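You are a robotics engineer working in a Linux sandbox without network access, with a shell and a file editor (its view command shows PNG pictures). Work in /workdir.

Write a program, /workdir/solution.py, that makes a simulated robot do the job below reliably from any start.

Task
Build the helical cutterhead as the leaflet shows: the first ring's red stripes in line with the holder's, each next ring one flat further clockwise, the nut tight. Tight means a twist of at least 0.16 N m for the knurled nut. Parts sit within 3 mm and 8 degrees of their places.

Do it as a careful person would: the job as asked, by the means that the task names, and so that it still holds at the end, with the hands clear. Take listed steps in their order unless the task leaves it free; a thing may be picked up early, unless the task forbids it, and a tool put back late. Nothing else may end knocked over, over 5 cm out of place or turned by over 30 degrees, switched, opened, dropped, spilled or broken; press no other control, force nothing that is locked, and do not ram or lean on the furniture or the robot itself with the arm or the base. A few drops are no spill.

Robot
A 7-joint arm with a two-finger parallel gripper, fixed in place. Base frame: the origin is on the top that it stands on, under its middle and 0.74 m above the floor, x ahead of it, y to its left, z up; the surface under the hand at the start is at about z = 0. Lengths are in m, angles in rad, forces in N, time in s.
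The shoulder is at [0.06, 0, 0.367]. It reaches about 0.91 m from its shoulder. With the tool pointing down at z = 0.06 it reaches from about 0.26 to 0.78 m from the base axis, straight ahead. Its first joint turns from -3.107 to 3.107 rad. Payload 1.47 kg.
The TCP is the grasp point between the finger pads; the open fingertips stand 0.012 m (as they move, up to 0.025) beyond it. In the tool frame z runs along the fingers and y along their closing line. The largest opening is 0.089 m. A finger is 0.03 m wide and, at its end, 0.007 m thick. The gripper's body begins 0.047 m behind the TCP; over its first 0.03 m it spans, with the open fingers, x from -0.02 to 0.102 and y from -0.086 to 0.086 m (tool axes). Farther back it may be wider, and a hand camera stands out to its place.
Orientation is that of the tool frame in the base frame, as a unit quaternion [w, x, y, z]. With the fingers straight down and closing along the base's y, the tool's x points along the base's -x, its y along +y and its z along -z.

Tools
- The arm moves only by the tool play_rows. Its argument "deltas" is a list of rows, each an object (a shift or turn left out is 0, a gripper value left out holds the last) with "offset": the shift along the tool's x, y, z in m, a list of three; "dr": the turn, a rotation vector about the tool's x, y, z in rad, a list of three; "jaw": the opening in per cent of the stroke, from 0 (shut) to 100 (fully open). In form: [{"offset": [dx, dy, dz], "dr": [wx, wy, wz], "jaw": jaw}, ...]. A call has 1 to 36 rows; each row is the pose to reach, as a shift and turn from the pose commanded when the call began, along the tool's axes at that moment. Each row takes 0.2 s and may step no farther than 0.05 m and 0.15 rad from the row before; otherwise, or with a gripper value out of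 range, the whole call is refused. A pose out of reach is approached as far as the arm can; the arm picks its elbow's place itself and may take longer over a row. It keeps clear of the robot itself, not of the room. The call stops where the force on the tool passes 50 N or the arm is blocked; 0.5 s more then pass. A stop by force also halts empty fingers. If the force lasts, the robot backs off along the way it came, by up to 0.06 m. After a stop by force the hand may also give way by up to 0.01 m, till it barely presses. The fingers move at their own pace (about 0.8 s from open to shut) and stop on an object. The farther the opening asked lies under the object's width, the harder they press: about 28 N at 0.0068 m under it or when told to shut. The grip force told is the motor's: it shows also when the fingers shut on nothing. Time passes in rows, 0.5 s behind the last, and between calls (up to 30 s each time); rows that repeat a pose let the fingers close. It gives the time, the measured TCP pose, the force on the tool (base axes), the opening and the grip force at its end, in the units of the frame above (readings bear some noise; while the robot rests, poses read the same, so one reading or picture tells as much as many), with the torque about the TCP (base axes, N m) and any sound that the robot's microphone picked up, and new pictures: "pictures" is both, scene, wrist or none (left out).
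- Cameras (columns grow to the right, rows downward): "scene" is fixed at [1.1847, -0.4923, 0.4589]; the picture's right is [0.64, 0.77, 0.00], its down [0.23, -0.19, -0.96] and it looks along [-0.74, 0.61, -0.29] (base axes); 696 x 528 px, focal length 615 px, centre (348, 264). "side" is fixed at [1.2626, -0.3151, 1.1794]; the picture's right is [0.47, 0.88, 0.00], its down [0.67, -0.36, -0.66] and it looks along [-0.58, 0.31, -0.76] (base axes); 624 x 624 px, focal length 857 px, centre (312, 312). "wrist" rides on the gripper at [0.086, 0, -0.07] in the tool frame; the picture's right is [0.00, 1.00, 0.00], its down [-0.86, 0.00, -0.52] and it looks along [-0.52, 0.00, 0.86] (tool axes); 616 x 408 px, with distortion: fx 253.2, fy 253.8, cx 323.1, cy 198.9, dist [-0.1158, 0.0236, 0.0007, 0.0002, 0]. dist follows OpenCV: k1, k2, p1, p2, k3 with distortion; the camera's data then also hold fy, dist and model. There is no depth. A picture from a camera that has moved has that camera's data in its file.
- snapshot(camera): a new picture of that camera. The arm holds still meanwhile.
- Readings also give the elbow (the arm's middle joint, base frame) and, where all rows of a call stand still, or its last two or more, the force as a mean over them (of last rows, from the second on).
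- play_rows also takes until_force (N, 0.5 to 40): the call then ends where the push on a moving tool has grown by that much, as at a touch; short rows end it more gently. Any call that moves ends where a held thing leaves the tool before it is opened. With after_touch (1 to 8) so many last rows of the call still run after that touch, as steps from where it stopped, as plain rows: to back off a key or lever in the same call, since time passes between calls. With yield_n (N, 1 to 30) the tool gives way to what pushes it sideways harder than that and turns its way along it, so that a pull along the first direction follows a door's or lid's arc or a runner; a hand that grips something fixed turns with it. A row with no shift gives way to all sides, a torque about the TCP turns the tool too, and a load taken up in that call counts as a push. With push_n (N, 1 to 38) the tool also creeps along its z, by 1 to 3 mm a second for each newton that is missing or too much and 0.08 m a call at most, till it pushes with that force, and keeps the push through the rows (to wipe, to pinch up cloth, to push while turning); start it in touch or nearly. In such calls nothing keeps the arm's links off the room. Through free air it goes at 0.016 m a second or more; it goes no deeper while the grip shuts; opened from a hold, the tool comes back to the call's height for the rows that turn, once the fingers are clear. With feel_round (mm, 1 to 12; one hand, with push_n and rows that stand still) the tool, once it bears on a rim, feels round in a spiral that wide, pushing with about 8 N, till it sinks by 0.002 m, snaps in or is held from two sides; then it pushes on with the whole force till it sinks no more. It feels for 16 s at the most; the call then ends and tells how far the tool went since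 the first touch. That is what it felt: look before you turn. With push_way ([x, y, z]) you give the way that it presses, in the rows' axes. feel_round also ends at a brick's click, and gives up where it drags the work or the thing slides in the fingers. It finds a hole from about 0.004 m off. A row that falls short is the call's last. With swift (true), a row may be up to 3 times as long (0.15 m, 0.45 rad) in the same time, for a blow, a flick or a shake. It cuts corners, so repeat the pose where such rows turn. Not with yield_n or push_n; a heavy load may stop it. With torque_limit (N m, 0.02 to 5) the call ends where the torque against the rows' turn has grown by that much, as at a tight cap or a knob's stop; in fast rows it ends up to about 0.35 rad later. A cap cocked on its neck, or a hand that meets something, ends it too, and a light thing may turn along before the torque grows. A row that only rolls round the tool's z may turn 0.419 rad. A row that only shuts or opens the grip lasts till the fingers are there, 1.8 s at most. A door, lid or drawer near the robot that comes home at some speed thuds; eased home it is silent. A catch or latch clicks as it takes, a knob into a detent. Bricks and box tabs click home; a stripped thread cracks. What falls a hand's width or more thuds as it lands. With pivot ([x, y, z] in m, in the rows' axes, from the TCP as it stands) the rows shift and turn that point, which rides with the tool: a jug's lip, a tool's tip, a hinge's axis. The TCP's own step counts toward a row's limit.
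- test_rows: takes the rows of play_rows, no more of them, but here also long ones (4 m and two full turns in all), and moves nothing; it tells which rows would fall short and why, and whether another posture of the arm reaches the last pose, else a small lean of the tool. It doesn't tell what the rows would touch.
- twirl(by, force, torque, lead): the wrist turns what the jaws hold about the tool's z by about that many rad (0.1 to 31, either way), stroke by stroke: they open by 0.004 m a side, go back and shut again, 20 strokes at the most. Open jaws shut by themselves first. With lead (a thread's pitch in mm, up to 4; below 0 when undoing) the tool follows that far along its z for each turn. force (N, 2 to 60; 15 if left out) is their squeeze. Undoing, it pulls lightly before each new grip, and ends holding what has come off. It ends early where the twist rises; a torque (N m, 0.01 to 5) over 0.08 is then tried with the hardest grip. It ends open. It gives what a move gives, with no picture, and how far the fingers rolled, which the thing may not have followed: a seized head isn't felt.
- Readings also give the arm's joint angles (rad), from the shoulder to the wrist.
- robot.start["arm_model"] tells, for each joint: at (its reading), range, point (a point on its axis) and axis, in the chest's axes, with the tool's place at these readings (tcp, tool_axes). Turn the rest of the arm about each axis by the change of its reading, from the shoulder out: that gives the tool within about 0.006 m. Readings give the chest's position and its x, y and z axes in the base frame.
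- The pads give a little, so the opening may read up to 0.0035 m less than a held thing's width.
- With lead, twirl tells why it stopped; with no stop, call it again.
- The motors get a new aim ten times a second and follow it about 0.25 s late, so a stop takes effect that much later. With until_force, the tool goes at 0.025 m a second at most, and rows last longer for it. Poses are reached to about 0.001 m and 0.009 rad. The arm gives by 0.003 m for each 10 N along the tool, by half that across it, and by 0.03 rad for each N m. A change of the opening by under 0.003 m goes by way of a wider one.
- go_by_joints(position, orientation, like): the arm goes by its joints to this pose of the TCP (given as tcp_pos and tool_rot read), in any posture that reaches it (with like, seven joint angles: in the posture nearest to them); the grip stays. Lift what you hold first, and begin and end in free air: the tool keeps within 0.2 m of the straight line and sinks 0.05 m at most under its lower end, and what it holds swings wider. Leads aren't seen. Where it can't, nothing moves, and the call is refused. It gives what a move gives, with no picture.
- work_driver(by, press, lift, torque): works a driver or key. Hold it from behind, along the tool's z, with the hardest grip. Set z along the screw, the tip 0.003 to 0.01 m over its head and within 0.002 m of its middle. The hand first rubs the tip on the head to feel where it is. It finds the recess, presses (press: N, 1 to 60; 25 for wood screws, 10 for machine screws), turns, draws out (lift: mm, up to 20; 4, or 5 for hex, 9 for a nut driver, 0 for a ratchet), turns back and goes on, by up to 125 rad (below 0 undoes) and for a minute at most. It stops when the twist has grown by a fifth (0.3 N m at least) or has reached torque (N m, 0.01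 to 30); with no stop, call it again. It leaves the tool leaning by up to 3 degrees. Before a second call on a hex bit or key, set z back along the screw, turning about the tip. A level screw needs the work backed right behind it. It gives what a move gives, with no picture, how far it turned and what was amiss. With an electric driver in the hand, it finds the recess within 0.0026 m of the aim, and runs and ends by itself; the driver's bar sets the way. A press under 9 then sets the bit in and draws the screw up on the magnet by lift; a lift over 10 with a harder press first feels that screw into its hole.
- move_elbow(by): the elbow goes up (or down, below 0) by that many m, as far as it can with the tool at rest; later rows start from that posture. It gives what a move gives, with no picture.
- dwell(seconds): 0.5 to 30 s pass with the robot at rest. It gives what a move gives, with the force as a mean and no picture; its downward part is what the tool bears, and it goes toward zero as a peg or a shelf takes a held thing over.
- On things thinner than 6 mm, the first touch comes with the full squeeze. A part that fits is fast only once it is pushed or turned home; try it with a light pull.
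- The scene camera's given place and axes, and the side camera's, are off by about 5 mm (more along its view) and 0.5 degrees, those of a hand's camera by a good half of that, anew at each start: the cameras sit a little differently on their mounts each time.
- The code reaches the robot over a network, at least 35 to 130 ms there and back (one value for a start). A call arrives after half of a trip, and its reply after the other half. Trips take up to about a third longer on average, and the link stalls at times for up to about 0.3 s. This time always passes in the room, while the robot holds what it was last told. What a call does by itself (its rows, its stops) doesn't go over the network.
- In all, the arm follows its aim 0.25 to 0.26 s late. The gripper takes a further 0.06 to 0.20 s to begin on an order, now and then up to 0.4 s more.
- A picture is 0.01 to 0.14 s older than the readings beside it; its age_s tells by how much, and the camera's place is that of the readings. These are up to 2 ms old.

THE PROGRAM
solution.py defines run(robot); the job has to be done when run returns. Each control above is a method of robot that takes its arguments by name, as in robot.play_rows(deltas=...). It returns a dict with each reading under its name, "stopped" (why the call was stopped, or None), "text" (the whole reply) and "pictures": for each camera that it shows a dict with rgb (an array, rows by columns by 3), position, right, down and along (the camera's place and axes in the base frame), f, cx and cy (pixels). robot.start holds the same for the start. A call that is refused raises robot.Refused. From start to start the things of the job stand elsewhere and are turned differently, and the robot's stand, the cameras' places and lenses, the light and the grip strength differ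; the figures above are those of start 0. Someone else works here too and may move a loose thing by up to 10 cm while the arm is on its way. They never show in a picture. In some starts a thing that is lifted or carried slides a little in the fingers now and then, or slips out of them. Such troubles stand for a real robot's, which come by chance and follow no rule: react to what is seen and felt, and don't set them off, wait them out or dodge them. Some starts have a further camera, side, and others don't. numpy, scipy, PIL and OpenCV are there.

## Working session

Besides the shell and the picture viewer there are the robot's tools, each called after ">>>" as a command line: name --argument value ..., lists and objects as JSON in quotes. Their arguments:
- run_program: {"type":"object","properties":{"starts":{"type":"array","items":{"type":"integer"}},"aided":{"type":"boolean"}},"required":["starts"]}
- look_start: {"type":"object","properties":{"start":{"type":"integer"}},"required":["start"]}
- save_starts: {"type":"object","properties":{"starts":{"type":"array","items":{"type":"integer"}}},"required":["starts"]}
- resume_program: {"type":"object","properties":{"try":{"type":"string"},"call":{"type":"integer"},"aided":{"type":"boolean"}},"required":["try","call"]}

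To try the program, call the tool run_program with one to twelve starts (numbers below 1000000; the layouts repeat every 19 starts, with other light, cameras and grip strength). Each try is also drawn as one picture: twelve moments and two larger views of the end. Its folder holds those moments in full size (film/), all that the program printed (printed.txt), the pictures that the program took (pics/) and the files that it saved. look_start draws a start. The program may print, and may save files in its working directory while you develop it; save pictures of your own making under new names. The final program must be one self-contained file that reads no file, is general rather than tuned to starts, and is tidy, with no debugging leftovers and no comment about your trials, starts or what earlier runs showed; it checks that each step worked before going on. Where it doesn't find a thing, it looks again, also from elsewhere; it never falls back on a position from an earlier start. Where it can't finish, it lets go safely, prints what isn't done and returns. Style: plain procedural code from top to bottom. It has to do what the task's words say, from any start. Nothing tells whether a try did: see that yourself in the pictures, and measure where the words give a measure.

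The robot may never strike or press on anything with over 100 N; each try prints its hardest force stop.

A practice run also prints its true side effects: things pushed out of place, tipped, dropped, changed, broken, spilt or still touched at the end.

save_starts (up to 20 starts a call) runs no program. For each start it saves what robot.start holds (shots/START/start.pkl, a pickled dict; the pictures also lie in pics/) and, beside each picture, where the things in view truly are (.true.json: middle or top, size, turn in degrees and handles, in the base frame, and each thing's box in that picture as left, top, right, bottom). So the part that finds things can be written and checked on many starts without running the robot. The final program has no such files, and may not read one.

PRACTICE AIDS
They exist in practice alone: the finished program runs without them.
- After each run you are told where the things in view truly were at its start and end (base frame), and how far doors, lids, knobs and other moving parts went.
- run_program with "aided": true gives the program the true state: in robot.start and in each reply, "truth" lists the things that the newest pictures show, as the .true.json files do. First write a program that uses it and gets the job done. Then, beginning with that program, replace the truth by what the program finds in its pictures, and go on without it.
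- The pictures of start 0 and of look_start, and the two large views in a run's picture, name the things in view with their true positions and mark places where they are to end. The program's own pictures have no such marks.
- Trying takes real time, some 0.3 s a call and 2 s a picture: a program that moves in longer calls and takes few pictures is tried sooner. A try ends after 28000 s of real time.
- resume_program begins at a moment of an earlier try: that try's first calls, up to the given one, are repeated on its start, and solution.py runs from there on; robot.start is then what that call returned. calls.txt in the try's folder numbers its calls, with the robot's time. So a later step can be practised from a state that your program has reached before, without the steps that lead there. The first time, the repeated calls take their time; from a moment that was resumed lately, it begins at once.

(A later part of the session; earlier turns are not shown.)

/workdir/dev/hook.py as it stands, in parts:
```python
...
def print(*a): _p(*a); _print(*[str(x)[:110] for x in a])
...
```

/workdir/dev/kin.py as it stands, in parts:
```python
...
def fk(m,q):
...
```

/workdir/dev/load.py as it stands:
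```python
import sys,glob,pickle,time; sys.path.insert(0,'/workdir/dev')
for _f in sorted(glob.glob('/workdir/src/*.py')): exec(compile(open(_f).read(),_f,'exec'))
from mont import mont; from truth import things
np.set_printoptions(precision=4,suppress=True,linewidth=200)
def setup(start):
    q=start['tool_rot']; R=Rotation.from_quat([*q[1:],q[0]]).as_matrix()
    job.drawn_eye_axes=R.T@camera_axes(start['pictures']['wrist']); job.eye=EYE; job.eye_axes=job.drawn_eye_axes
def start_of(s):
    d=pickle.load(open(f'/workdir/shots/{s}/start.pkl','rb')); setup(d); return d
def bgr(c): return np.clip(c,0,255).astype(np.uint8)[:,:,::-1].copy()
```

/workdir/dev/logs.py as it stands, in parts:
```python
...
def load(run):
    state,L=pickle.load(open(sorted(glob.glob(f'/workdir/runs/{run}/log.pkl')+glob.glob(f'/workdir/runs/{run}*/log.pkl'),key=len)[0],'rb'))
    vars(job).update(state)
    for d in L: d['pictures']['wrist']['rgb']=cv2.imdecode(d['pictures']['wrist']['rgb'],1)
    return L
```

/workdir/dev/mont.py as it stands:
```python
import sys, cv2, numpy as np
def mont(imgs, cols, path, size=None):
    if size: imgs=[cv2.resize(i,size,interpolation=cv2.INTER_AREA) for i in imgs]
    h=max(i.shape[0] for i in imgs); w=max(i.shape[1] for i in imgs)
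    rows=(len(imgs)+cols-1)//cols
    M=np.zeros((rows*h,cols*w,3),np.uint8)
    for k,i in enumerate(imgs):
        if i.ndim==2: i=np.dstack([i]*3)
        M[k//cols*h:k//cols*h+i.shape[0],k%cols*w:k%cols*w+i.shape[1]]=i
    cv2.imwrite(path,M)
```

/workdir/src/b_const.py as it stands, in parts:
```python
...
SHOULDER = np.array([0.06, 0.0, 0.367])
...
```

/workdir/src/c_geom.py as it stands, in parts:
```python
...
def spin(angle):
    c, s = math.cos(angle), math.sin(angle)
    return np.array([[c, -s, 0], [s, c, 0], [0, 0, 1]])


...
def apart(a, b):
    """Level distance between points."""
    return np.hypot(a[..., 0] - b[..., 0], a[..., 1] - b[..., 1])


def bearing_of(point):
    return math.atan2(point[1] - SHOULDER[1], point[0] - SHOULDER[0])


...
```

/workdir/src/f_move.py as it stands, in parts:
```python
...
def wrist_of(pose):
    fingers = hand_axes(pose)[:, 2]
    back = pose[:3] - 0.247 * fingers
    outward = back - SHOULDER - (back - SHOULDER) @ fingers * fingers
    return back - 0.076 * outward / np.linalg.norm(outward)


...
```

```bash
cd /workdir && ls runs/024_start2 && cat runs/024_start2/printed.txt | head -40; grep -n "" runs/024_start2/dev.txt | cut -c1-220 | tail -60; cat dev/hook.py dev/t25.py dev/t26.py dev/kin.py dev/exp.py
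```

```text
calls.txt
dev.txt
film
film.png
log.pkl
pics
printed.txt
solution.py
Stopped: stopped in row 4: the arm was blocked (forearm on something outside); the commanded pose is now the m
real 236 s, cpu 22 s, robot 205 s, calls 108
1:[13 28s] calibrated 26 0.07 F [1.1 0.  0.5] w 0.0887
2:[13 28s] leaflet 0.89 F [1.1 0.  0.5] w 0.0887
3:[28 57s] calibrated 52 0.13 F [ 0.  -0.4  0.7] w 0.0887
4:[28 57s] bench holder [ 445.  -290.1    0.3] 135.0 eye [-0.3 -0.5 -2.7] leaflet [118.9 185.1  -0.7] 12
5:DRAG cutter ring lean 0.0 touch True -0.2 [ 0.5 -0.7  2.8] [ 0.5 -1.5  5.9] moved 21 aside -1 tilt 0
6:DRAG cutter ring lean 0.45 touch True -6.1 [-1.   0.2  3.8] [0.9 0.6 3.7] moved 23 aside 1 tilt 0
7:DRAG cutter ring lean -0.3 touch True -3.8 [-0.7  1.6  4.9] [-0.4  0.2  0. ] moved 15 aside -2 tilt 0
8:[74 146s] tangled [-1.552, 0.555, 0.55, 2.304, -2.288, 0.41, 2.279] F [-0.1  0.6  0.2] w 0.0000
9:[76 151s] untangled [-0.965, -0.436, 0.016, 2.293, 0.01, 0.983, -0.01] F [-0.1  0.4 -0.2] w 0.0000
10:DRAG cutter ring lean 0.6 touch True -7.6 [-0.8  0.8  4.2] [ 0.6 -0.8  2.5] moved 22 aside 3 tilt 0
11:DRAG end collar lean 0.0 touch True -0.2 [-0.6  0.3  6.9] [0.  0.1 7.6] moved 25 aside 0 tilt 0
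12:[93 181s] elbow [-0.724, -0.951, 0.62, 2.744, 0.042, 1.241, 1.538] F [-0.3  0.5  0.7] w 0.0000
13:   [94] text: out of reach, approached as far as the arm can: row 1 [-0.305, -0.796, 0.267, 2.737, -0.265, 1.279, 1.843]
14:[94 183s] elbow [-0.305, -0.796, 0.267, 2.737, -0.265, 1.279, 1.843] chest axes: [[1.0, 0.0, 0.0], [0.0, 1.0, 0.0], [0.0, 0.0, 1.0]] F [-0.3  0.2  0.1] w 0.0000
15:   [102 198s] play_rows: stopped in row 19: the arm was blocked (forearm on something outside); the commanded pose is now the measured one
16:exp setback stopped in row 19: the arm was blocked (forearm on something outside); the commanded pose is now the measured one
17:   [105 202s] play_rows: stopped in row 4: the arm was blocked (forearm on something outside); the commanded pose is now the measured one
18:Stopped: stopped in row 4: the arm was blocked (forearm on something outside); the commanded pose is now the measured one. Not done: end collar, ball bearing, bearing housing, drive pulley, knurled nut.
19:real 236 s, cpu 22 s, robot 205 s, calls 108


# ================================================================ development only
import pickle, time, traceback, copy
np.set_printoptions(precision=1, suppress=True, linewidth=200)
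_LOG = []; _OUT = []; _TRACK = []
def _p(*a): _OUT.append(' '.join(str(x) for x in a))
_print = print
def print(*a): _p(*a); _print(*[str(x)[:110] for x in a])
class _Robot:
    def __init__(self, robot):
        self.r = robot; self.start = robot.start; self.Refused = robot.Refused; self.n = 0; self.last = None
    def __getattr__(self, name):
        def call(**kw):
            self.n += 1
            r = getattr(self.r, name)(**kw)
            if name != 'test_rows':
                if r.get('stopped') and "row's line" not in r['stopped']: _p('   [%d %.0fs] %s: %s' % (self.n, r.get('time_s', 0), name, r['stopped'][:200]))
                for l in r['text'].split('\n'):
                    if any(w in l for w in ('heard', 'out of reach', 'felt')): _p('   [%d] text: %s' % (self.n, l[:200]), r.get('joint angles'))
            elif 'fall short' in r['text']: _p('   [%d] test: %s' % (self.n, r['text'][:300]))
            if r.get('pictures'):
                d = {k: v for k, v in r.items() if k != 'text'}; d['pictures'] = {'wrist': dict(r['pictures']['wrist'])}
                d['pictures']['wrist']['rgb'] = cv2.imencode('.png', d['pictures']['wrist']['rgb'])[1]
                d['n'] = self.n; d['stack'] = job.stack; d['held'] = copy.deepcopy(job.held); d['tags'] = []
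                _LOG.append(d); self.last = d
            return r
        return call
def _state(): return copy.deepcopy({k: v for k, v in vars(job).items() if k not in ('robot', 'dev', 'reply', 'map')})
def _dev(tag, thing=None):
    rb = job.robot; head = '[%d %.0fs] %s' % (rb.n, job.reply['time_s'], tag)
    if tag == 'track':
        e = job.tcp - thing[:3]; tw = Rotation.from_matrix(job.tool.T @ hand_axes(thing)).magnitude()
        if not job.reply['stopped']:
            _TRACK.append((rb.n, *e, tw, *thing, *job.reply['joint angles']))
            if np.linalg.norm(e) > 0.005 or tw > 0.04: _p(head, e * 1000, '%.3f' % tw, job.reply['joint angles'])
    elif tag == 'bench':
        _p(head, 'holder', job.holder * 1000, '%.1f' % math.degrees(job.holder_yaw), 'eye', (job.eye - EYE) * 1000, 'leaflet', (job.leaflet - job.holder) @ spin(job.holder_yaw) * 1000, len(job.things))
    elif thing is None:
        _p(head, 'F', np.array(job.reply['force']), 'w %.4f' % job.reply['grip_width'])
    else:
        rb.last['tags'].append((tag, copy.deepcopy(thing))); text = ''
        T = [t for t in rb.last.get('truth', []) if t['name'] == thing.kind]
        if T:
            text = ''
            mid = thing.place + thing.axes[:, 2] * (0.014 if thing.kind == HOUSING else SIZES[thing.kind].height) / 2
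            t = min(T, key=lambda t: np.linalg.norm(t['centre'] - mid))
            text = 'err %s tilt %s' % ((mid - t['centre']) * 1000, t['tilt'])
            if thing.kind in (RING, PULLEY): text += ' yaw %.1f' % wrap(math.degrees(yaw_of(thing.axes)) - t['yaw'], 180 if thing.kind == RING else 360)
        _p(head, thing.kind, thing.place * 1000, 'yaw %.0f' % math.degrees(yaw_of(thing.axes)), 'score %.2f' % thing.score, 'tl %.0f' % math.degrees(tilt_of(thing.axes)), 'rel %.2f lean %.2f' % (job.pose[3] - bearing_of(job.pose), job.pose[4]), text)
job.dev = _dev
_run = run
def run(robot):
    t0 = time.time(); c0 = time.process_time()
    try: _run(_Robot(robot))
    except Exception: _p(traceback.format_exc()); _print(traceback.format_exc()[-900:])
    print('real %.0f s, cpu %.0f s, robot %.0f s, calls %d' % (time.time() - t0, time.process_time() - c0, job.reply['time_s'], job.robot.n))
    state = {k: v for k, v in vars(job).items() if k not in ('robot', 'dev', 'reply')}; state['track'] = np.array(_TRACK)
    pickle.dump((state, _LOG), open('log.pkl', 'wb')); open('dev.txt', 'w').write('\n'.join(_OUT) + '\n')
exec(open('/workdir/dev/load.py').read())
import os
np.set_printoptions(precision=2,suppress=True,linewidth=200)
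TR=pickle.load(open('/workdir/dev/tracks2.pkl','rb')) if os.path.exists('/workdir/dev/tracks2.pkl') else {}
for f in sorted(glob.glob('/workdir/runs/0*/log.pkl')):
    k=f.split('/')[-2]
    if k not in TR and k>='013':
        s,L=pickle.load(open(f,'rb')); TR[k]={x:s.get(x) for x in ('track','holder','holder_yaw','leaflet','leaflet_yaw')}; del s,L
pickle.dump(TR,open('/workdir/dev/tracks2.pkl','wb'))
if __name__=='__main__':
  rows=[]
  for k,s in TR.items():
    T=s['track']
    if T is None or T.shape[1]!=17: print('skip',k); continue
    for r in T:
        p=r[5:10]; rows.append((k,int(r[0]),np.linalg.norm(wrist_of(p)-SHOULDER),p,r[10:],np.linalg.norm(r[1:4])))
  d=np.array([r[2] for r in rows]); j4=np.array([r[4][3] for r in rows])
  for lo in np.arange(0.14,0.30,0.01):
    m=(d>=lo)&(d<lo+0.01)
    if m.any(): print('%.2f'%lo,m.sum(),np.percentile(j4[m],[0,50,100]))
  seen=set()
  for k,n,dd,p,j,e in rows:
    if j[3]>3.08 and (k,n//20) not in seen: seen.add((k,n//20)); print(k,n,'%.3f'%dd,'r %.3f z %.3f rel %.2f lean %.2f'%(apart(p,SHOULDER),p[2],p[3]-bearing_of(p),p[4]),'j1-b %.2f'%(j[0]-bearing_of(p)),j[1:],'%.4f'%e)
exec(open('/workdir/dev/t25.py').read().split("if __name__")[0])
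from kin import fk
m=pickle.load(open('/workdir/shots/2/start.pkl','rb'))['arm_model']
for k,s in TR.items():
    if len(sys.argv)>1 and k<sys.argv[1]: continue
    T=s['track']
    if T is None or T.shape[1]!=17 or s['leaflet'] is None: continue
    best=[]
    for r in T:
        pts=fk(m,r[10:])[2]+[0,0,0.3669]
        P=np.vstack([pts[2],pts[3],pts[3]+0.0775*unit_rows(np.cross(fk(m,r[10:])[3][3],fk(m,r[10:])[3][4])),pts[4]])
        y=((P-s['leaflet'])@spin(s['leaflet_yaw']))[:,1].max()
        b=bearing_of(wrist_of(r[5:10])); side=(pts[3]-SHOULDER)@unit(b+math.pi/2)
        best.append((y,int(r[0]),side,np.linalg.norm(wrist_of(r[5:10])-SHOULDER),r[11]))
    B=np.array(best); i=B[:,0].argmax(); ok=B[:,3]>0.16
    print(k.ljust(12),'base y %.2f'%((SHOULDER-s['leaflet'])@spin(s['leaflet_yaw']))[1],'max y %.2f at %d side %.2f d %.2f j2 %.2f'%tuple(B[i]),'| max side %.2f, unfolded %.2f'%(np.abs(B[:,2]).max(),np.abs(B[ok,2]).max()))
import numpy as np
from scipy.spatial.transform import Rotation as Ro
def fk(m,q):
    R=np.eye(3); t=np.zeros(3); pts=[]; axs=[]
    for a,p,q0,qq in zip(m['axis'],m['point'],m['at'],q):
        a=np.array(a)/np.linalg.norm(a); p=np.array(p)
        pts.append(R@p+t); axs.append(R@a)
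        r=Ro.from_rotvec(a*(qq-q0)).as_matrix()
        t=t+R@(p-r@p); R=R@r
    return R@np.array(m['tcp'])+t, R@np.array(m['tool_axes']).T, np.array(pts), np.array(axs)


# ---- experiment: dragging
def mount(step):
    if STEPS.index(step) not in (0, 7, 8, 9, 10, 11): return
    kind = step.kind; job.stack = 0.03; job.misses = 0
    search(kind); place = min(known(kind), key=lambda t: abs(apart(t.place, SHOULDER) - 0.5)).place
    for i, (lean, press) in enumerate([(0.0, 0.002), (0.45, 0.002), (-0.3, 0.002), (0.6, 0.003)]):
        try:
            look_at(place); thing = min(known(kind), key=lambda t: apart(t.place, place)); place = thing.place
            tr = lambda: min((t for t in job.robot.last['truth'] if t['name'] == kind), key=lambda t: apart(np.array(t['centre']), place))
            t0 = tr(); poses = []
            for heading in bearing_of(place) + np.arange(-6, 7) * 0.3:
                off = hand_axes([0, 0, 0, heading, lean]) @ [-0.015 * np.sign(lean), 0, fingertip(0.0)]
                poses.append(hand_pose(place + up(SIZES[kind].height) - off, heading, lean))
            pose = come_over(feasible(thing, poses), 0.0)
            if pose is None: _p('no pose', kind, lean); continue
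            touched = not lower(pose[2] - 0.008, 3); z = job.tcp[2] - pose[2]
            move(raised(job.pose, -press)); play([job.pose] * 2); f0 = np.array(job.reply['mean force'])
            way = unit(bearing_of(place) + math.pi + (0, 2.0, 4.0, 1.0)[i])
            follow(line(job.pose, job.pose + [*(0.025 * way), 0, 0], 0.004)); f1 = np.array(job.reply['force'])
            move(raised(job.pose, HOVER)); look_at(place); t1 = tr(); d = np.subtract(t1['centre'], t0['centre'])
            _p('DRAG', kind, 'lean', lean, 'touch', touched, '%.1f' % (z * 1000), f0, f1, 'moved %.0f aside %.0f tilt %d' % (d @ way * 1000, np.cross(way, d)[2] * 1000, t1['tilt']))
            place = np.array(t1['centre']) * [1, 1, 0]
        except Setback as s:
            _p('exp setback', s); recover(step)
```

```bash
cd /workdir && cat src/d_see.py src/e_room.py src/e_stray.py
```

```text
# ---------------------------------------------------------------- seeing parts

def circle(radius, count, start=0.0, end=2 * math.pi):
    """Rows of (x, y, normal x, normal y) along an arc."""
    angles = start + (np.arange(count) + 0.5) / count * (end - start)
    normals = np.column_stack([np.cos(angles), np.sin(angles)])
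    return np.hstack([radius * normals, normals])


def segment(a, b, count):
    a, b = np.array(a), np.array(b)
    points = a + (np.arange(count)[:, None] + 0.5) / count * (b - a)
    normal = np.array([b[1] - a[1], a[0] - b[0]]) / np.linalg.norm(b - a)
    return np.hstack([points, np.tile(normal, (count, 1))])


def polygon(points, count):
    return np.vstack([segment(a, b, count) for a, b in zip(points, np.roll(points, -1, axis=0))])


def stripe(half_width, start, end):
    return polygon([(-half_width, start), (half_width, start), (half_width, end), (-half_width, end)], 7)


def outline(kind):
    """The edges on a part's top face: a ring's stripes on y, the pulley's mark on -y, a housing's screw on x."""
    size = SIZES[kind]
    if kind == RING:
        hexagon = [size.bore / math.cos(math.pi / 6) * unit(k * math.pi / 3)[:2] for k in range(6)]
        cutters = [segment((size.radius * unit(a) - 0.006 * unit(a + math.pi / 2))[:2],
                           (size.radius * unit(a) + 0.006 * unit(a + math.pi / 2))[:2], 5)
                   for a in np.arange(4) * math.pi / 2]
        edges = [polygon(hexagon, 7), stripe(0.0045, 0.0128, 0.0236), stripe(0.0045, -0.0128, -0.0236)] + cutters
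    elif kind == PULLEY:
        edges = [circle(size.radius, 60), circle(size.bore, 24, -0.88, math.pi + 0.88),
                 segment((-0.005, -0.0064), (0.005, -0.0064), 8), stripe(0.0019, -0.0103, -0.0228)]
    elif kind == BEARING:
        edges = [circle(size.radius, 45), circle(0.0150, 30), circle(0.0120, 30), circle(size.bore, 45)]
    else:
        edges = [circle(size.radius, 60), circle(size.bore, 48)]
    if kind == HOUSING:
        edges += [circle(0.0018, 5) + [*(0.0207 * unit(k * math.pi / 3)[:2]), 0, 0] for k in range(6)]
    return np.vstack(edges)


def contrast(picture, edges, tops, axes, probe):
    """Change of colour across each edge point, for each of several poses of a top face."""
    both = np.vstack([edges[:, :2] + probe * edges[:, 2:], edges[:, :2] - probe * edges[:, 2:]])
    colours = sample(picture, tops[:, None] + both @ axes[:, :, :2].transpose(0, 2, 1))[0]
    return np.linalg.norm(np.subtract(*np.split(shades(colours), 2, axis=1)), axis=-1)


def fit(picture, thing, spans, frame=np.eye(3), shown=slice(None)):
    """The thing moved to where its outline lies best on the picture, with a score from 0 to 1.

    The spans tell how far it may shift along, and turn about, the axes of the frame.
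    """
    edges, height = outline(thing.kind)[shown], SIZES[thing.kind].height
    top, axes = thing.place + height * thing.axes[:, 2], thing.axes
    pixel = np.linalg.norm(top - camera_place(picture)) / picture.lens["f"]
    spans = np.array(spans, float)
    steps = np.linspace(-1, 1, 7 if np.count_nonzero(spans) <= 3 else 5)
    trials = np.array(list(itertools.product(*[steps * span if span else [0.0] for span in spans])))
    while spans[:3].max() > 0.2 * pixel:
        tops = top + trials[:, :3] @ frame.T
        turns = turned(trials[:, 3:] @ frame.T) @ axes
        probe = max(pixel, spans[:3].max() / 3)
        best = np.sqrt(contrast(picture, edges, tops, turns, probe) + 0.05).mean(axis=1).argmax()
        top, axes = tops[best], turns[best]
        trials, spans = trials / 2, spans / 2
    score = np.tanh(contrast(picture, edges, top[None], axes[None], pixel) / 0.25).mean()
    return SimpleNamespace(kind=thing.kind, place=top - height * axes[:, 2], axes=axes, score=score)


def foreign(colours):
    """From 0 for the colour of the bench to 1 for any other."""
    return np.clip((np.linalg.norm(tint(colours) - job.bench_tint, axis=-1) - 0.04) / 0.08, 0, 1)


def recognise(picture, centre):
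    """The kind and the turn of the part whose top face has its middle here; no kind if its marks are missing."""
    angles = np.arange(72) * math.pi / 36
    rays = np.array([unit(a) for a in angles])
    colours = sample(picture, centre + np.arange(40)[:, None, None] * 0.001 * rays)[0]   # a row for each mm
    green, warm = np.median(tint(colours) - job.bench_tint, axis=1).T
    light = brightness(colours) - np.median(brightness(colours[34:]))
    red = ndimage.uniform_filter1d(redness(colours[14:23]).mean(axis=0), 3, mode="wrap")
    stripes = np.minimum(red[:36], red[36:]) - np.median(red)
    if stripes.max() > 0.3:
        return RING, angles[stripes.argmax()] + math.pi / 2
    if green[14:23].mean() > 0.08:
        screws = (light[19:23] * np.exp(6j * angles)).mean()
        return (HOUSING if abs(screws) > 0.035 else None), np.angle(screws) / 6
    if warm[10:15].max() > 0.1 or np.median(foreign(colours[19:21])) < 0.5:
        wide_bore = np.median(light[10:13]) - np.median(light[6:8]) > 0.3
        return (BEARING if wide_bore else NUT), 0.0
    if np.median(light[12:20]) < 0.15:
        return COLLAR, 0.0
    mark = ndimage.uniform_filter1d(light[12:21].mean(axis=0), 3, mode="wrap")
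    return (PULLEY if np.median(mark) - mark.min() > 0.2 else None), angles[mark.argmin()] + math.pi / 2


def locate(picture, kind, place):
    """The part of this kind that stands near this place, if one does."""
    height, turn = SIZES[kind].height, 0.15 if kind in PERIODS else 0
    for span in (0.007, 0.003):
        thing = SimpleNamespace(kind=kind, place=place, axes=spin(recognise(picture, place + up(height))[1]))
        thing = fit(picture, thing, [span, span, 0, 0, 0, turn])
        place = thing.place
        seen = recognise(picture, place + up(height))[0]
        if seen not in (kind, None):
            return None
    return thing if seen == kind and thing.score > (0.8 if kind == NUT else 0.65) else None


def identify(picture, middle):
    """The part that is seen round this point, taken to stand on the bench; or None."""
    eye, things = camera_place(picture), []
    for kind, size in SIZES.items():
        depth = (eye[2] - job.holder[2] - size.height / 2) / (eye[2] - middle[2])
        things.append(locate(picture, kind, eye + (middle - eye) * depth - up(size.height / 2)))
    return max(filter(None, things), key=lambda thing: thing.score, default=None)


def band(inner, outer, cell):
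    radii = apart(level_grid((0, 0), 0, outer, cell), np.zeros(2))
    inside = ((radii >= inner) & (radii <= outer)).astype(np.float32)
    return inside / inside.sum()


def bench_view(picture, grid):
    """The colours of the bench on a level grid, and where it is seen steeply and not hidden."""
    eye, origin, cell = camera_place(picture), grid[0, 0], grid[0, 1, 0] - grid[0, 0, 0]
    colours, seen = sample(picture, grid)
    seen = (seen & (apart(grid, eye) < 0.85 * eye[2])).astype(np.uint8)
    for body in fixed_bodies():
        shadow = eye + (body - eye) * (eye[2] - origin[2]) / np.maximum(eye[2] - body[:, 2:], 0.02)
        cv2.fillConvexPoly(seen, cv2.convexHull(np.rint((shadow - origin)[:, :2] / cell).astype(np.int32)), 0)
    return colours, seen > 0


def find_parts(picture):
    """The parts that lie on the bench in this picture: round patches with bare bench about them."""
    cell = 0.002
    grid = level_grid(camera_place(picture), 0.012, camera_place(picture)[2], cell)
    colours, seen = bench_view(picture, grid)
    grey = colours.mean(axis=-1).astype(np.uint8)
    glare = np.clip((np.log((grey + 8.0) / (cv2.medianBlur(grey, 41) + 8.0)) - 0.18) / 0.1, 0, 1)
    other, seen = (np.maximum(foreign(colours), glare) * seen).astype(np.float32), seen.astype(np.float32)
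    scores = []
    for radius in (0.0155, 0.019, 0.024):
        face, around = band(0.55 * radius, radius, cell), band(radius + 0.005, radius + 0.011, cell)
        around_seen = np.maximum(cv2.filter2D(seen, -1, around), 0.01)
        score = cv2.filter2D(other, -1, face) - cv2.filter2D(other, -1, around) / around_seen
        scores.append(score * (around_seen > 0.4))
    score = np.max(scores, axis=0)
    whole = cv2.filter2D(seen, -1, band(0, 0.026, cell)) > 0.9
    found = []
    while score.max() > 0.5:
        best = np.unravel_index(score.argmax(), score.shape)
        score[apart(grid, grid[best]) < 0.036] = 0
        if whole[best]:
            found.append(identify(picture, grid[best]))
    return list(filter(None, found))


def survey(picture):
    """Brings the list of loose parts and the map of bare bench up to date."""
    colours, seen = bench_view(picture, job.map)
    job.bare[seen], job.mapped[seen] = foreign(colours[seen]) < 0.5, True
    found = find_parts(picture)
    covered = job.map[ndimage.binary_erosion(seen, iterations=3)]
    job.things = found + [old for old in job.things
                          if not (apart(covered, old.place) < 0.008).any()
                          and all(apart(old.place, new.place) > 0.025 for new in found)]


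# ---------------------------------------------------------------- the holder and the leaflet

def on_holder(points):
    return job.holder + points @ spin(job.holder_yaw).T


def spindle():
    """Points round the stack and round the shaft."""
    return [job.holder + cylinder(0.030, job.stack), job.holder + cylinder(0.013, SHAFT_TOP + 0.004)]


def fixed_bodies():
    """Corner points of the convex bodies that can hide the bench."""
    plate = corners(-PLATE * [1, 1, 0], PLATE) * [1.03, 1.04, 1]
    bodies = [on_holder(plate), *spindle()]
    if job.leaflet is not None:
        side = np.array([[0, -0.004, 0], LEAFLET_TOP, [0, LEAFLET_DEPTH, 0]])
        wedge = np.vstack([side + [x, 0, 0] for x in (-LEAFLET_HALF - 0.004, LEAFLET_HALF + 0.004)])
        bodies.append(job.leaflet + wedge @ spin(job.leaflet_yaw).T)
    return bodies


def plate_template(yaw, cell):
    """Weights for a top view of the holder: its white plate against the bench, the screws and the stripes."""
    points = np.abs(level_grid((0, 0), 0, 0.09, cell) @ spin(yaw))
    x, y = points[..., 0], points[..., 1]
    weights = np.zeros(x.shape, np.float32)
    weights[(x < PLATE[0] + 0.012) & (y < PLATE[1] + 0.012)] = -1
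    weights[(x < PLATE[0]) & (y < PLATE[1])] = 1
    weights[np.hypot(x, y) < 0.024] = 0
    weights[(x < 0.0045) & (np.abs(y - STRIPES[-1, 1]) < 0.009)] = -1
    weights[apart(points, SCREWS[-1]) < 0.0045] = -1
    return (weights / np.where(weights > 0, (weights > 0).sum(), (weights < 0).sum()) / 2).astype(np.float32)


def match_plate(picture, centre, half, cell, yaws):
    """Score, place and turn of the best match for the holder's plate."""
    grid = level_grid(centre, PLATE[2], half + 0.09, cell)
    colours, seen = sample(picture, grid)
    light = brightness(colours).astype(np.float32)
    allowed = seen & (np.abs(grid[..., :2] - centre[:2]).max(axis=-1) <= half)
    matches = []
    for yaw in yaws:
        weights = plate_template(yaw, cell)
        mean, square = (cv2.filter2D(values, -1, np.abs(weights)) for values in (light, light * light))
        score = cv2.filter2D(light, -1, weights) / np.sqrt(np.maximum(square - mean * mean, 0) + 0.01) * allowed
        best = np.unravel_index(score.argmax(), score.shape)
        matches.append((score[best], grid[best] * [1, 1, 0], yaw))
    return max(matches, key=lambda match: match[0])


def spot_holder(picture):
    score, place, yaw = match_plate(picture, picture.tcp, 0.5, 0.003, np.arange(36) * math.pi / 36)
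    around = sample(picture, level_grid(place, 0, 0.16, 0.004))
    job.holder, job.holder_yaw = place, yaw
    job.bench_tint = np.median(tint(around[0][around[1]]), axis=0)
    return score > 0.6


def leaflet_score(pictures, places, yaw):
    """How well paper lies inside, and bare bench outside, the lower part of a leaflet at each of the places."""
    along, slope = np.array([1.0, 0, 0]), LEAFLET_TOP / np.linalg.norm(LEAFLET_TOP)
    foot = np.linspace(-0.2, 0.2, 16)[:, None] * along
    inside, outside = [foot + 0.008 * slope], [foot - [0, 0.006, 0]]
    for side in (-1, 1):
        edge = np.linspace(0.01, 0.12, 6)[:, None] * slope + side * LEAFLET_HALF * along
        inside.append(edge - side * 0.006 * along)
        outside.append(edge + side * 0.006 * along)
    points = places[:, None] + np.vstack(inside + outside) @ spin(yaw).T
    total, count = 0, 0
    for picture in pictures:
        colours, seen = sample(picture, points)
        (paper, bench), (paper_seen, bench_seen) = np.split(foreign(colours), 2, axis=1), np.split(seen, 2, axis=1)
        total = total + ((paper - bench) * (paper_seen & bench_seen)).sum(axis=1)
        count = count + (paper_seen & bench_seen).sum(axis=1)
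    return total / (count + 10)


def spot_leaflet(pictures):
    """Looks for the leaflet along both long sides of the plate; the holder's y axis then points to it."""
    matches = []
    for side, skew in itertools.product((0, math.pi), np.radians(np.arange(-12, 13, 2))):
        yaw = job.holder_yaw + side + skew
        places = job.holder + level_grid((0, 0.22), 0, 0.14, 0.007).reshape(-1, 3) @ spin(yaw).T
        scores = leaflet_score(pictures, places, yaw)
        matches.append((scores.max(), places[scores.argmax()], yaw, side))
    score, place, yaw, side = max(matches, key=lambda match: match[0])
    job.dev("leaflet %.2f" % score)
    if score > 0.4:
        job.leaflet, job.leaflet_yaw, job.holder_yaw = place, yaw, job.holder_yaw + side
    return score > 0.4


# ---------------------------------------------------------------- seeing a part that has fallen badly

def unit_rows(vectors):
    return vectors / (np.linalg.norm(vectors, axis=-1, keepdims=True) + 1e-9)


def rims(kind):
    """A part's visible edges at any tilt: points and tangents along (across the view, towards the camera, its axis)."""
    size = SIZES[kind]
    radius = size.radius - (0.001 if kind == RING else 0)
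    half = (size.height - (PULLEY_HUB if kind == PULLEY else 0)) / 2
    arcs = [(circle(radius, 24), half), (circle(size.bore, 16), half), (circle(radius, 12, 0, math.pi), -half)]
    rows = [[x, y, height, -ny, nx, 0] for arc, height in arcs for x, y, nx, ny in arc]
    return np.array(rows + [[side * radius, 0, share * half, 0, 0, 1] for side in (-1, 1) for share in (-0.7, 0.7)])


def rim_score(pictures, kind, middles, normals, probe):
    """From 0 to 1, how well the pictures show a part's edges, for each of several middles and axes."""
    edges, total, count = rims(kind), 0, 0
    for picture in pictures:
        sight = unit_rows(camera_place(picture) - middles)
        front = normals * np.sign((normals * sight).sum(axis=1, keepdims=True))
        across = unit_rows(np.cross(sight, front))
        frames = np.stack([across, np.cross(front, across), front], axis=1)
        points = middles[:, None] + edges[:, :3] @ frames
        step = probe * unit_rows(np.cross(edges[:, 3:] @ frames, sight[:, None]))
        (one, one_seen), (other, other_seen) = sample(picture, points + step), sample(picture, points - step)
        seen = one_seen & other_seen
        total = total + (np.tanh(np.linalg.norm(shades(one) - shades(other), axis=-1) / 0.3) * seen).sum(axis=1)
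        count = count + seen.sum(axis=1)
    return total / (count + 0.3 * len(edges))


def resting_poses(kind, centre):
    """Middles and axes of a part that lies flat, leans or stands on edge near a point, on the bench or on something."""
    ways = [(0.0, 0.0, base) for base in (0.0, 0.014, 0.024)]
    ways += [(tilt, side, 0.0) for tilt in (0.35, 0.65) for side in np.arange(8) * math.pi / 4]
    ways += [(math.pi / 2, side, base) for side in np.arange(12) * math.pi / 12 for base in (0.0, PLATE[2])]
    grid = level_grid(centre, job.holder[2], 0.064, 0.004).reshape(-1, 3)
    for tilt, side, base in ways:
        normal = math.sin(tilt) * unit(side) + up(math.cos(tilt))
        yield grid + up(base + half_height(kind, tilt)), np.tile(normal, (len(grid), 1))


def posed(kind, middle, normal, score):
    axes = spin(math.atan2(normal[1], normal[0])) @ turned([0, math.acos(np.clip(normal[2], -1, 1)), 0])
    return SimpleNamespace(kind=kind, place=middle - normal * SIZES[kind].height / 2, axes=axes, score=score)


def refine(pictures, kind, middle, normal):
    steps = np.array(list(itertools.product((-1, 0, 1), repeat=5)))
    for span in (0.003, 0.002, 0.002, 0.001, 0.001, 0.0005):
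        sideways = np.linalg.svd(normal[None])[2][1:]
        middles = middle + span * steps[:, :3]
        normals = unit_rows(normal + span / SIZES[kind].radius * steps[:, 3:] @ sideways)
        scores = rim_score(pictures, kind, middles, normals, max(span, 0.0012))
        middle, normal = middles[scores.argmax()], normals[scores.argmax()]
    return posed(kind, middle, normal, scores.max())


def body_of(thing):
    return thing.place + cylinder(SIZES[thing.kind].radius, SIZES[thing.kind].height) @ thing.axes.T


def well_seen():
    """The loose parts that leave no doubt that they stand on the bench."""
    return [thing for thing in job.things if thing.score > 0.84 and apart(thing.place, job.trouble) > 0.02]


def spot_stray(pictures, kind, centre):
    """The best match for a part in any pose near a point, clear of the bench and the holder; or None."""
    others = [thing.place + 1.12 * (body_of(thing) - thing.place)
              for thing in well_seen() if apart(thing.place, centre) < 0.15]
    for picture, body in itertools.product(pictures, spindle() + others):
        hide(picture, body)
    guesses = []
    for middles, normals in resting_poses(kind, centre):
        scores = rim_score(pictures, kind, middles, normals, 0.0025)
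        guesses.append((scores.max(), middles[scores.argmax()], normals[scores.argmax()]))
    guesses.sort(key=lambda guess: -guess[0])
    strays = [refine(pictures, kind, middle, normal) for _, middle, normal in guesses[:16]]
    strays = [stray for stray in strays if stray.score > 0.6
              and min(room_distance(body_of(stray), []), body_of(stray)[:, 2].min()) > -0.007]
    return max(strays, key=lambda stray: stray.score, default=None)


def suspects():
    """Places where a part may lie unrecognised: that of the last trouble, patches that aren't bare bench, the plate."""
    odd = job.mapped & ~job.bare
    for thing in well_seen():
        odd &= apart(job.map, thing.place) > SIZES[thing.kind].radius + 0.015
    labels, count = ndimage.label(odd, np.ones((3, 3)))
    patches = [job.map[labels == label] for label in range(1, count + 1)]
    places = [job.trouble] + [patch.mean(axis=0) for patch in patches if 3 <= len(patch) <= 80]
    places += [on_holder(np.array([x, y, 0])) for x in (-0.045, 0.045) for y in (-0.03, 0.03)]
    return sorted((place * [1, 1, 0] for place in places), key=lambda place: apart(place, job.trouble))
```

```bash
cd /workdir && cat > dev/t29.py <<'E'
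exec(open('/workdir/dev/load.py').read())
from kin import fk
np.set_printoptions(precision=2,suppress=True,linewidth=200)
s,L=pickle.load(open('/workdir/runs/%s/log.pkl'%sys.argv[1],'rb'))
m=pickle.load(open('/workdir/shots/2/start.pkl','rb'))['arm_model']
print('leaflet',s['leaflet'],s['leaflet_yaw'],'holder',s['holder'])
for r in s['track']:
    if int(sys.argv[2])<=r[0]<=int(sys.argv[3]):
        p=r[5:10]; pts=fk(m,r[10:])[2]+[0,0,0.3669]
        Y=((pts-s['leaflet'])@spin(s['leaflet_yaw']))[:,1]
        print(int(r[0]),'p',p,'r %.2f b %.2f rel %.2f d %.3f'%(apart(p,SHOULDER),bearing_of(p),p[3]-bearing_of(p),np.linalg.norm(wrist_of(p)-SHOULDER)),'q',r[10:],'elbow',pts[3],'Y',Y[2:5])
print(m)
E
python3 dev/t29.py 024_start2 78 110; sed -n 88,110p runs/024_start2/calls.txt | cut -c1-250; cat dev/load.py
```

```text
leaflet [ 0.23 -0.34 -0.  ] 2.3566244615679883 holder [ 0.45 -0.29  0.  ]
78 p [ 0.33 -0.34  0.32 -0.9   0.26] r 0.44 b -0.90 rel -0.00 d 0.346 q [-0.93 -0.27  0.03  2.42  0.01  0.72 -0.  ] elbow [0.05 0.02 0.66] Y [-0.13 -0.12 -0.08]
79 p [ 0.31 -0.1   0.32 -0.38  0.08] r 0.27 b -0.38 rel -0.00 d 0.260 q [-0.56 -0.81  0.16  2.73  0.13  1.13 -0.12] elbow [-0.09  0.1   0.61] Y [-0.07 -0.09 -0.2 ]
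80 p [ 0.31 -0.1   0.32 -0.38  0.08] r 0.27 b -0.38 rel -0.00 d 0.260 q [-0.56 -0.81  0.15  2.73  0.13  1.13 -0.12] elbow [-0.08  0.1   0.61] Y [-0.07 -0.09 -0.19]
81 p [ 0.3  -0.09  0.32 -0.38  0.  ] r 0.26 b -0.38 rel -0.00 d 0.269 q [-0.56 -0.78  0.16  2.7   0.12  1.22 -0.11] elbow [-0.08  0.1   0.61] Y [-0.07 -0.09 -0.2 ]
83 p [ 0.3  -0.09  0.08 -0.38  0.  ] r 0.26 b -0.38 rel 0.00 d 0.185 q [-0.64  0.04  0.24  2.98 -0.08  0.11  0.05] elbow [ 0.12 -0.03  0.66] Y [-0.12 -0.14 -0.19]
85 p [ 0.3  -0.09  0.03 -0.38  0.  ] r 0.26 b -0.38 rel 0.00 d 0.201 q [-0.36  0.31 -0.09  2.93 -0.28 -0.11  0.21] elbow [ 0.19 -0.05  0.63] Y [-0.16 -0.17 -0.18]
86 p [ 0.3  -0.09  0.03 -0.38  0.  ] r 0.26 b -0.38 rel 0.00 d 0.201 q [-0.36  0.31 -0.09  2.93 -0.28 -0.11  0.21] elbow [ 0.19 -0.05  0.63] Y [-0.16 -0.17 -0.18]
87 p [ 0.27 -0.09  0.03 -0.38  0.  ] r 0.23 b -0.38 rel 0.00 d 0.178 q [-0.31  0.3  -0.14  3.   -0.27 -0.17  0.2 ] elbow [ 0.19 -0.05  0.63] Y [-0.16 -0.17 -0.17]
88 p [ 0.27 -0.09  0.08 -0.38  0.  ] r 0.23 b -0.38 rel 0.00 d 0.161 q [-0.6   0.    0.23  3.07  0.02  0.07 -0.01] elbow [ 0.11 -0.02  0.66] Y [-0.12 -0.14 -0.18]
89 p [ 0.31 -0.1   0.32 -0.38  0.08] r 0.27 b -0.38 rel 0.00 d 0.260 q [-0.61 -0.81  0.19  2.73  0.16  1.14 -0.15] elbow [-0.08  0.11  0.61] Y [-0.08 -0.1  -0.2 ]
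90 p [ 0.31 -0.1   0.32 -0.38  0.08] r 0.27 b -0.38 rel 0.00 d 0.260 q [-0.61 -0.81  0.19  2.73  0.16  1.14 -0.15] elbow [-0.08  0.11  0.61] Y [-0.08 -0.1  -0.2 ]
91 p [ 0.31 -0.1   0.32 -0.38  0.02] r 0.27 b -0.38 rel 0.00 d 0.273 q [-0.61 -0.75  0.2   2.69  0.15  1.18 -0.13] elbow [-0.07  0.1   0.62] Y [-0.08 -0.1  -0.2 ]
92 p [ 0.31 -0.1   0.32 -0.38  0.02] r 0.27 b -0.38 rel 0.00 d 0.273 q [-0.61 -0.75  0.2   2.69  0.15  1.18 -0.13] elbow [-0.07  0.1   0.62] Y [-0.08 -0.1  -0.2 ]
93 p [ 0.28 -0.09  0.32 -1.88  0.45] r 0.24 b -0.39 rel -1.49 d 0.256 q [-0.72 -0.95  0.62  2.74  0.04  1.24  1.54] elbow [-0.08  0.16  0.57] Y [-0.1  -0.14 -0.27]
96 p [ 0.27 -0.09  0.08 -1.88  0.45] r 0.23 b -0.39 rel -1.49 d 0.179 q [-0.78  0.07  0.59  2.9  -1.14  0.54  2.78] elbow [ 0.13 -0.02  0.66] Y [-0.12 -0.15 -0.24]
98 p [ 0.27 -0.09  0.03 -1.88  0.45] r 0.23 b -0.39 rel -1.49 d 0.198 q [-0.03  0.32 -0.17  2.8  -1.38  0.4   3.06] elbow [ 0.2  -0.01  0.63] Y [-0.18 -0.21 -0.24]
99 p [ 0.27 -0.09  0.03 -1.88  0.45] r 0.23 b -0.39 rel -1.49 d 0.198 q [-0.04  0.32 -0.17  2.8  -1.38  0.4   3.06] elbow [ 0.2  -0.01  0.63] Y [-0.18 -0.21 -0.24]
100 p [ 0.28 -0.11  0.03 -1.88  0.45] r 0.24 b -0.48 rel -1.39 d 0.200 q [-0.08  0.33 -0.23  2.79 -1.46  0.38  3.03] elbow [ 0.2  -0.02  0.63] Y [-0.18 -0.2  -0.22]
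101 p [ 0.28 -0.11  0.08 -1.88  0.45] r 0.24 b -0.48 rel -1.39 d 0.182 q [-0.09  0.07 -0.21  2.9  -1.2   0.47  2.74] elbow [ 0.13 -0.02  0.66] Y [-0.13 -0.16 -0.22]
103 p [ 0.3  -0.11  0.32 -0.76  0.15] r 0.27 b -0.42 rel -0.34 d 0.246 q [ 0.29 -1.02 -0.53  2.75 -0.58  1.27  0.88] elbow [-0.15 -0.09  0.56] Y [ 0.1   0.09 -0.15]
104 p [ 0.3  -0.11  0.32 -0.76  0.15] r 0.27 b -0.42 rel -0.34 d 0.246 q [ 0.29 -1.02 -0.53  2.75 -0.58  1.27  0.88] elbow [-0.15 -0.09  0.56] Y [ 0.1   0.09 -0.15]
106 p [ 0.31 -0.11  0.32 -0.48  0.1 ] r 0.27 b -0.43 rel -0.04 d 0.256 q [ 0.3  -0.99 -0.59  2.72 -0.56  1.27  0.56] elbow [-0.14 -0.09  0.56] Y [ 0.1   0.09 -0.15]
107 p [ 0.31 -0.11  0.32 -0.48  0.1 ] r 0.27 b -0.43 rel -0.04 d 0.256 q [ 0.3  -0.99 -0.59  2.72 -0.56  1.27  0.56] elbow [-0.14 -0.09  0.56] Y [ 0.1   0.09 -0.15]
108 p [ 0.31 -0.11  0.32 -0.48  0.1 ] r 0.27 b -0.43 rel -0.04 d 0.257 q [ 0.3  -0.99 -0.59  2.72 -0.56  1.27  0.56] elbow [-0.14 -0.09  0.56] Y [ 0.1   0.09 -0.15]
{'at': [1.40045, -1.10776, -0.89361, 2.27748, -0.78051, 1.7078, -2.38168], 'range': [[-3.05433, 3.05433], [-2.02458, 2.05949], [-3.05433, 3.05433], [-0.05236, 3.15905], [-3.05433, 3.05433], [-1.65806, 3.10669], [-3.05433, 3.05433]], 'point': [[0.06, 0.0, 0.0], [0.06, 0.0, 0.0], [0.0155, -0.2584, 0.1309], [0.0584, -0.2508, 0.1603], [0.3366, -0.062, 0.2616], [0.3366, -0.062, 0.2616], [0.3917, -0.0097, 0.1646]], 'axis': [[0.0, 0.0, 1.0], [-0.9855, 0.1696, 0.0], [-0.1517, -0.8817, 0.4467], [-0.5585, 0.4493, 0.6972], [0.7187, 0.6818, 0.1364], [-0.6882, 0.7255, 0.0003], [-0.0003, 0.0001, -1.0]], 'slides': [False, False, False, False, False, False, False], 'tcp': [0.3917, -0.0097, 0.0148], 'tool_axes': [[-1.0, 0.0008, 0.0003], [0.0008, 1.0, 0.0001], [-0.0003, 0.0001, -1.0]]}
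88 170.7 s play_rows
89 172.9 s play_rows
90 173.8 s play_rows
91 175.7 s play_rows
92 176.5 s play_rows
93 181.4 s play_rows
94 182.7 s move_elbow
95 182.8 s test_rows
96 184.7 s play_rows
97 187.6 s play_rows
98 188.3 s play_rows
99 189.3 s play_rows
100 191.3 s play_rows
101 192.4 s play_rows
102 198.0 s play_rows
103 198.8 s play_rows
104 199.6 s play_rows
105 202.3 s play_rows
106 203.1 s play_rows
107 203.9 s play_rows
108 204.7 s play_rows
import sys,glob,pickle,time; sys.path.insert(0,'/workdir/dev')
for _f in sorted(glob.glob('/workdir/src/*.py')): exec(compile(open(_f).read(),_f,'exec'))
from mont import mont; from truth import things
np.set_printoptions(precision=4,suppress=True,linewidth=200)
def setup(start):
    q=start['tool_rot']; R=Rotation.from_quat([*q[1:],q[0]]).as_matrix()
    job.drawn_eye_axes=R.T@camera_axes(start['pictures']['wrist']); job.eye=EYE; job.eye_axes=job.drawn_eye_axes
def start_of(s):
    d=pickle.load(open(f'/workdir/shots/{s}/start.pkl','rb')); setup(d); return d
def bgr(c): return np.clip(c,0,255).astype(np.uint8)[:,:,::-1].copy()
```

View /workdir/runs/024_start2/film.png

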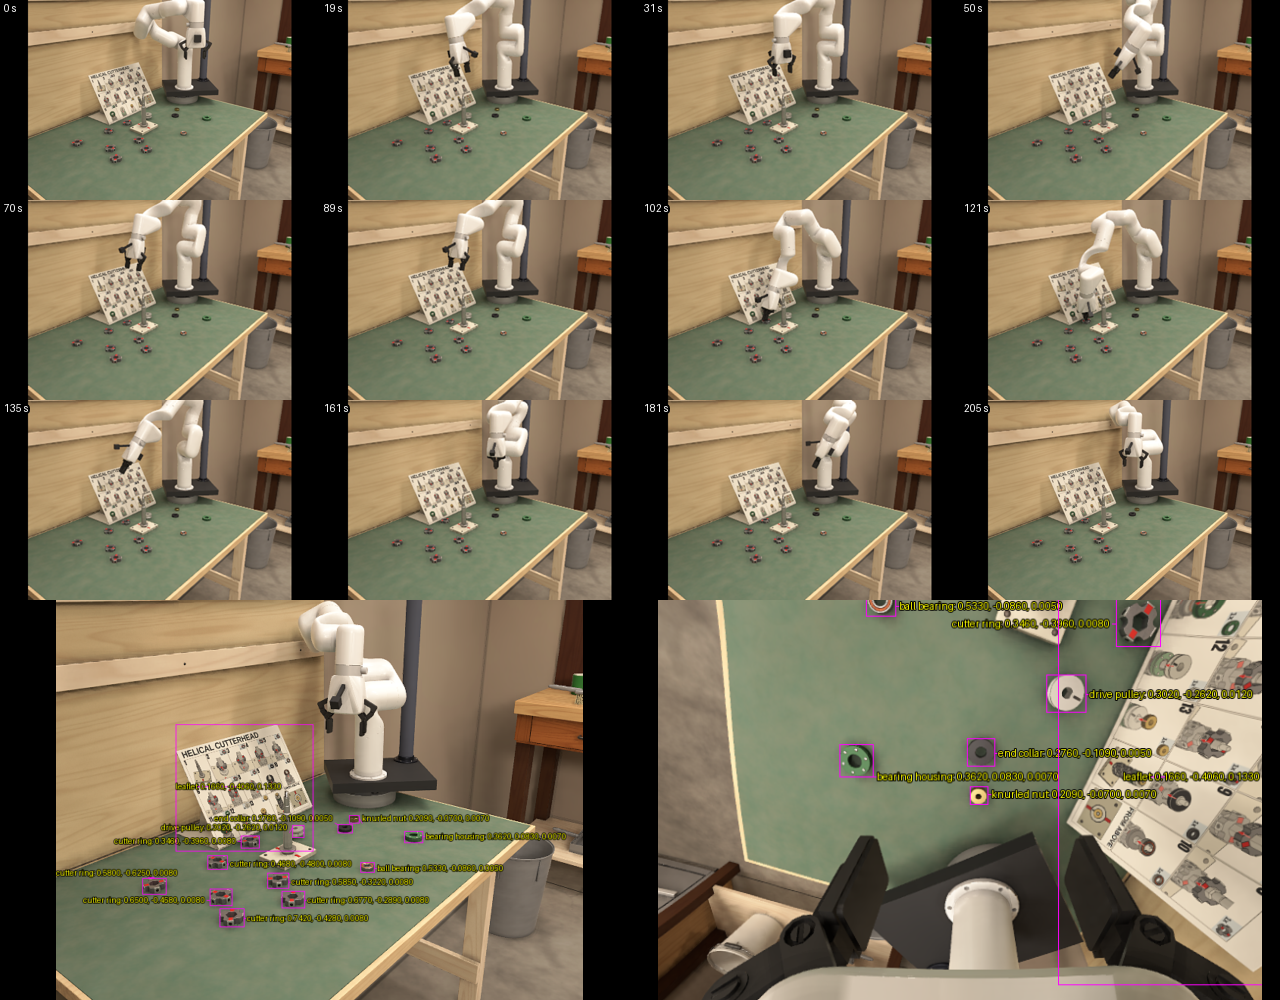

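```bash
cd /workdir && python3 dev/t26.py 013 | awk '$4>-0.35' ; cat > dev/t30.py <<'E'
exec(open('/workdir/dev/load.py').read())
import json
for s in (2,21):
    try: d=pickle.load(open(f'/workdir/shots/{s}/start.pkl','rb'))
    except Exception as e: print(e); continue
    print(s,list(d['pictures']))
    for k,p in d['pictures'].items():
        cv2.imwrite(f'/workdir/view/w{s}_{k}.png',cv2.resize(bgr(p['rgb']),None,fx=1.6,fy=1.6))
        print(k,p['position'],p['right'],p['down'],p['along'],p['f'],p['cx'],p['cy'])
E
python3 dev/t30.py; ls shots
```

```text
013_start17  base y -0.33 max y -0.05 at 147 side 0.03 d 0.30 j2 0.47 | max side 0.22, unfolded 0.13
013_start2   base y -0.13 max y 0.05 at 321 side 0.04 d 0.23 j2 -0.95 | max side 0.14, unfolded 0.14
014_start11  base y -0.31 max y -0.08 at 23 side -0.01 d 0.42 j2 0.04 | max side 0.21, unfolded 0.21
014_start4   base y -0.33 max y -0.08 at 23 side -0.01 d 0.42 j2 0.04 | max side 0.25, unfolded 0.25
016_start0   base y -0.34 max y -0.08 at 23 side 0.00 d 0.40 j2 -0.05 | max side 0.11, unfolded 0.11
016_start16  base y -0.33 max y -0.06 at 165 side 0.02 d 0.30 j2 0.46 | max side 0.24, unfolded 0.22
018_start11  base y -0.31 max y -0.08 at 23 side -0.01 d 0.42 j2 0.04 | max side 0.06, unfolded 0.06
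018_start17  base y -0.33 max y -0.07 at 23 side -0.01 d 0.42 j2 0.04 | max side 0.08, unfolded 0.08
019_start11  base y -0.31 max y -0.08 at 23 side -0.01 d 0.42 j2 0.04 | max side 0.29, unfolded 0.29
019_start17  base y -0.33 max y -0.07 at 23 side -0.01 d 0.42 j2 0.04 | max side 0.24, unfolded 0.24
020_start11  base y -0.31 max y -0.06 at 309 side 0.02 d 0.42 j2 -0.13 | max side 0.24, unfolded 0.24
020_start17  base y -0.33 max y -0.01 at 242 side 0.01 d 0.32 j2 0.09 | max side 0.26, unfolded 0.26
021_start11  base y -0.31 max y -0.08 at 23 side -0.01 d 0.42 j2 0.04 | max side 0.20, unfolded 0.20
023_start21  base y -0.12 max y 0.06 at 301 side 0.06 d 0.23 j2 -0.97 | max side 0.12, unfolded 0.12
024_start11  base y -0.31 max y -0.06 at 61 side -0.02 d 0.59 j2 1.07 | max side 0.14, unfolded 0.14
024_start2   base y -0.12 max y 0.10 at 103 side -0.16 d 0.25 j2 -1.02 | max side 0.19, unfolded 0.19
2 ['scene', 'wrist', 'side']
scene [ 1.791  -0.3349  0.6779] [0.0995 0.995  0.    ] [ 0.3518 -0.0352 -0.9354] [-0.9308  0.0931 -0.3535] 725.3 348.0 264.0
wrist [ 0.3059 -0.0089  0.4526] [ 0.      1.     -0.0004] [0.8568 0.0003 0.5156] [ 0.5156 -0.0003 -0.8568] 253.2 323.1 198.9
side [0.552  1.2516 1.1815] [-0.9994  0.0332  0.    ] [ 0.019   0.5716 -0.8203] [-0.0273 -0.8199 -0.5719] 857.2 312.0 312.0
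[Errno 2] No such file or directory: '/workdir/shots/21/start.pkl'
0
1
10
11
12
13
14
15
16
17
18
2
3
4
5
6
7
8
9
```

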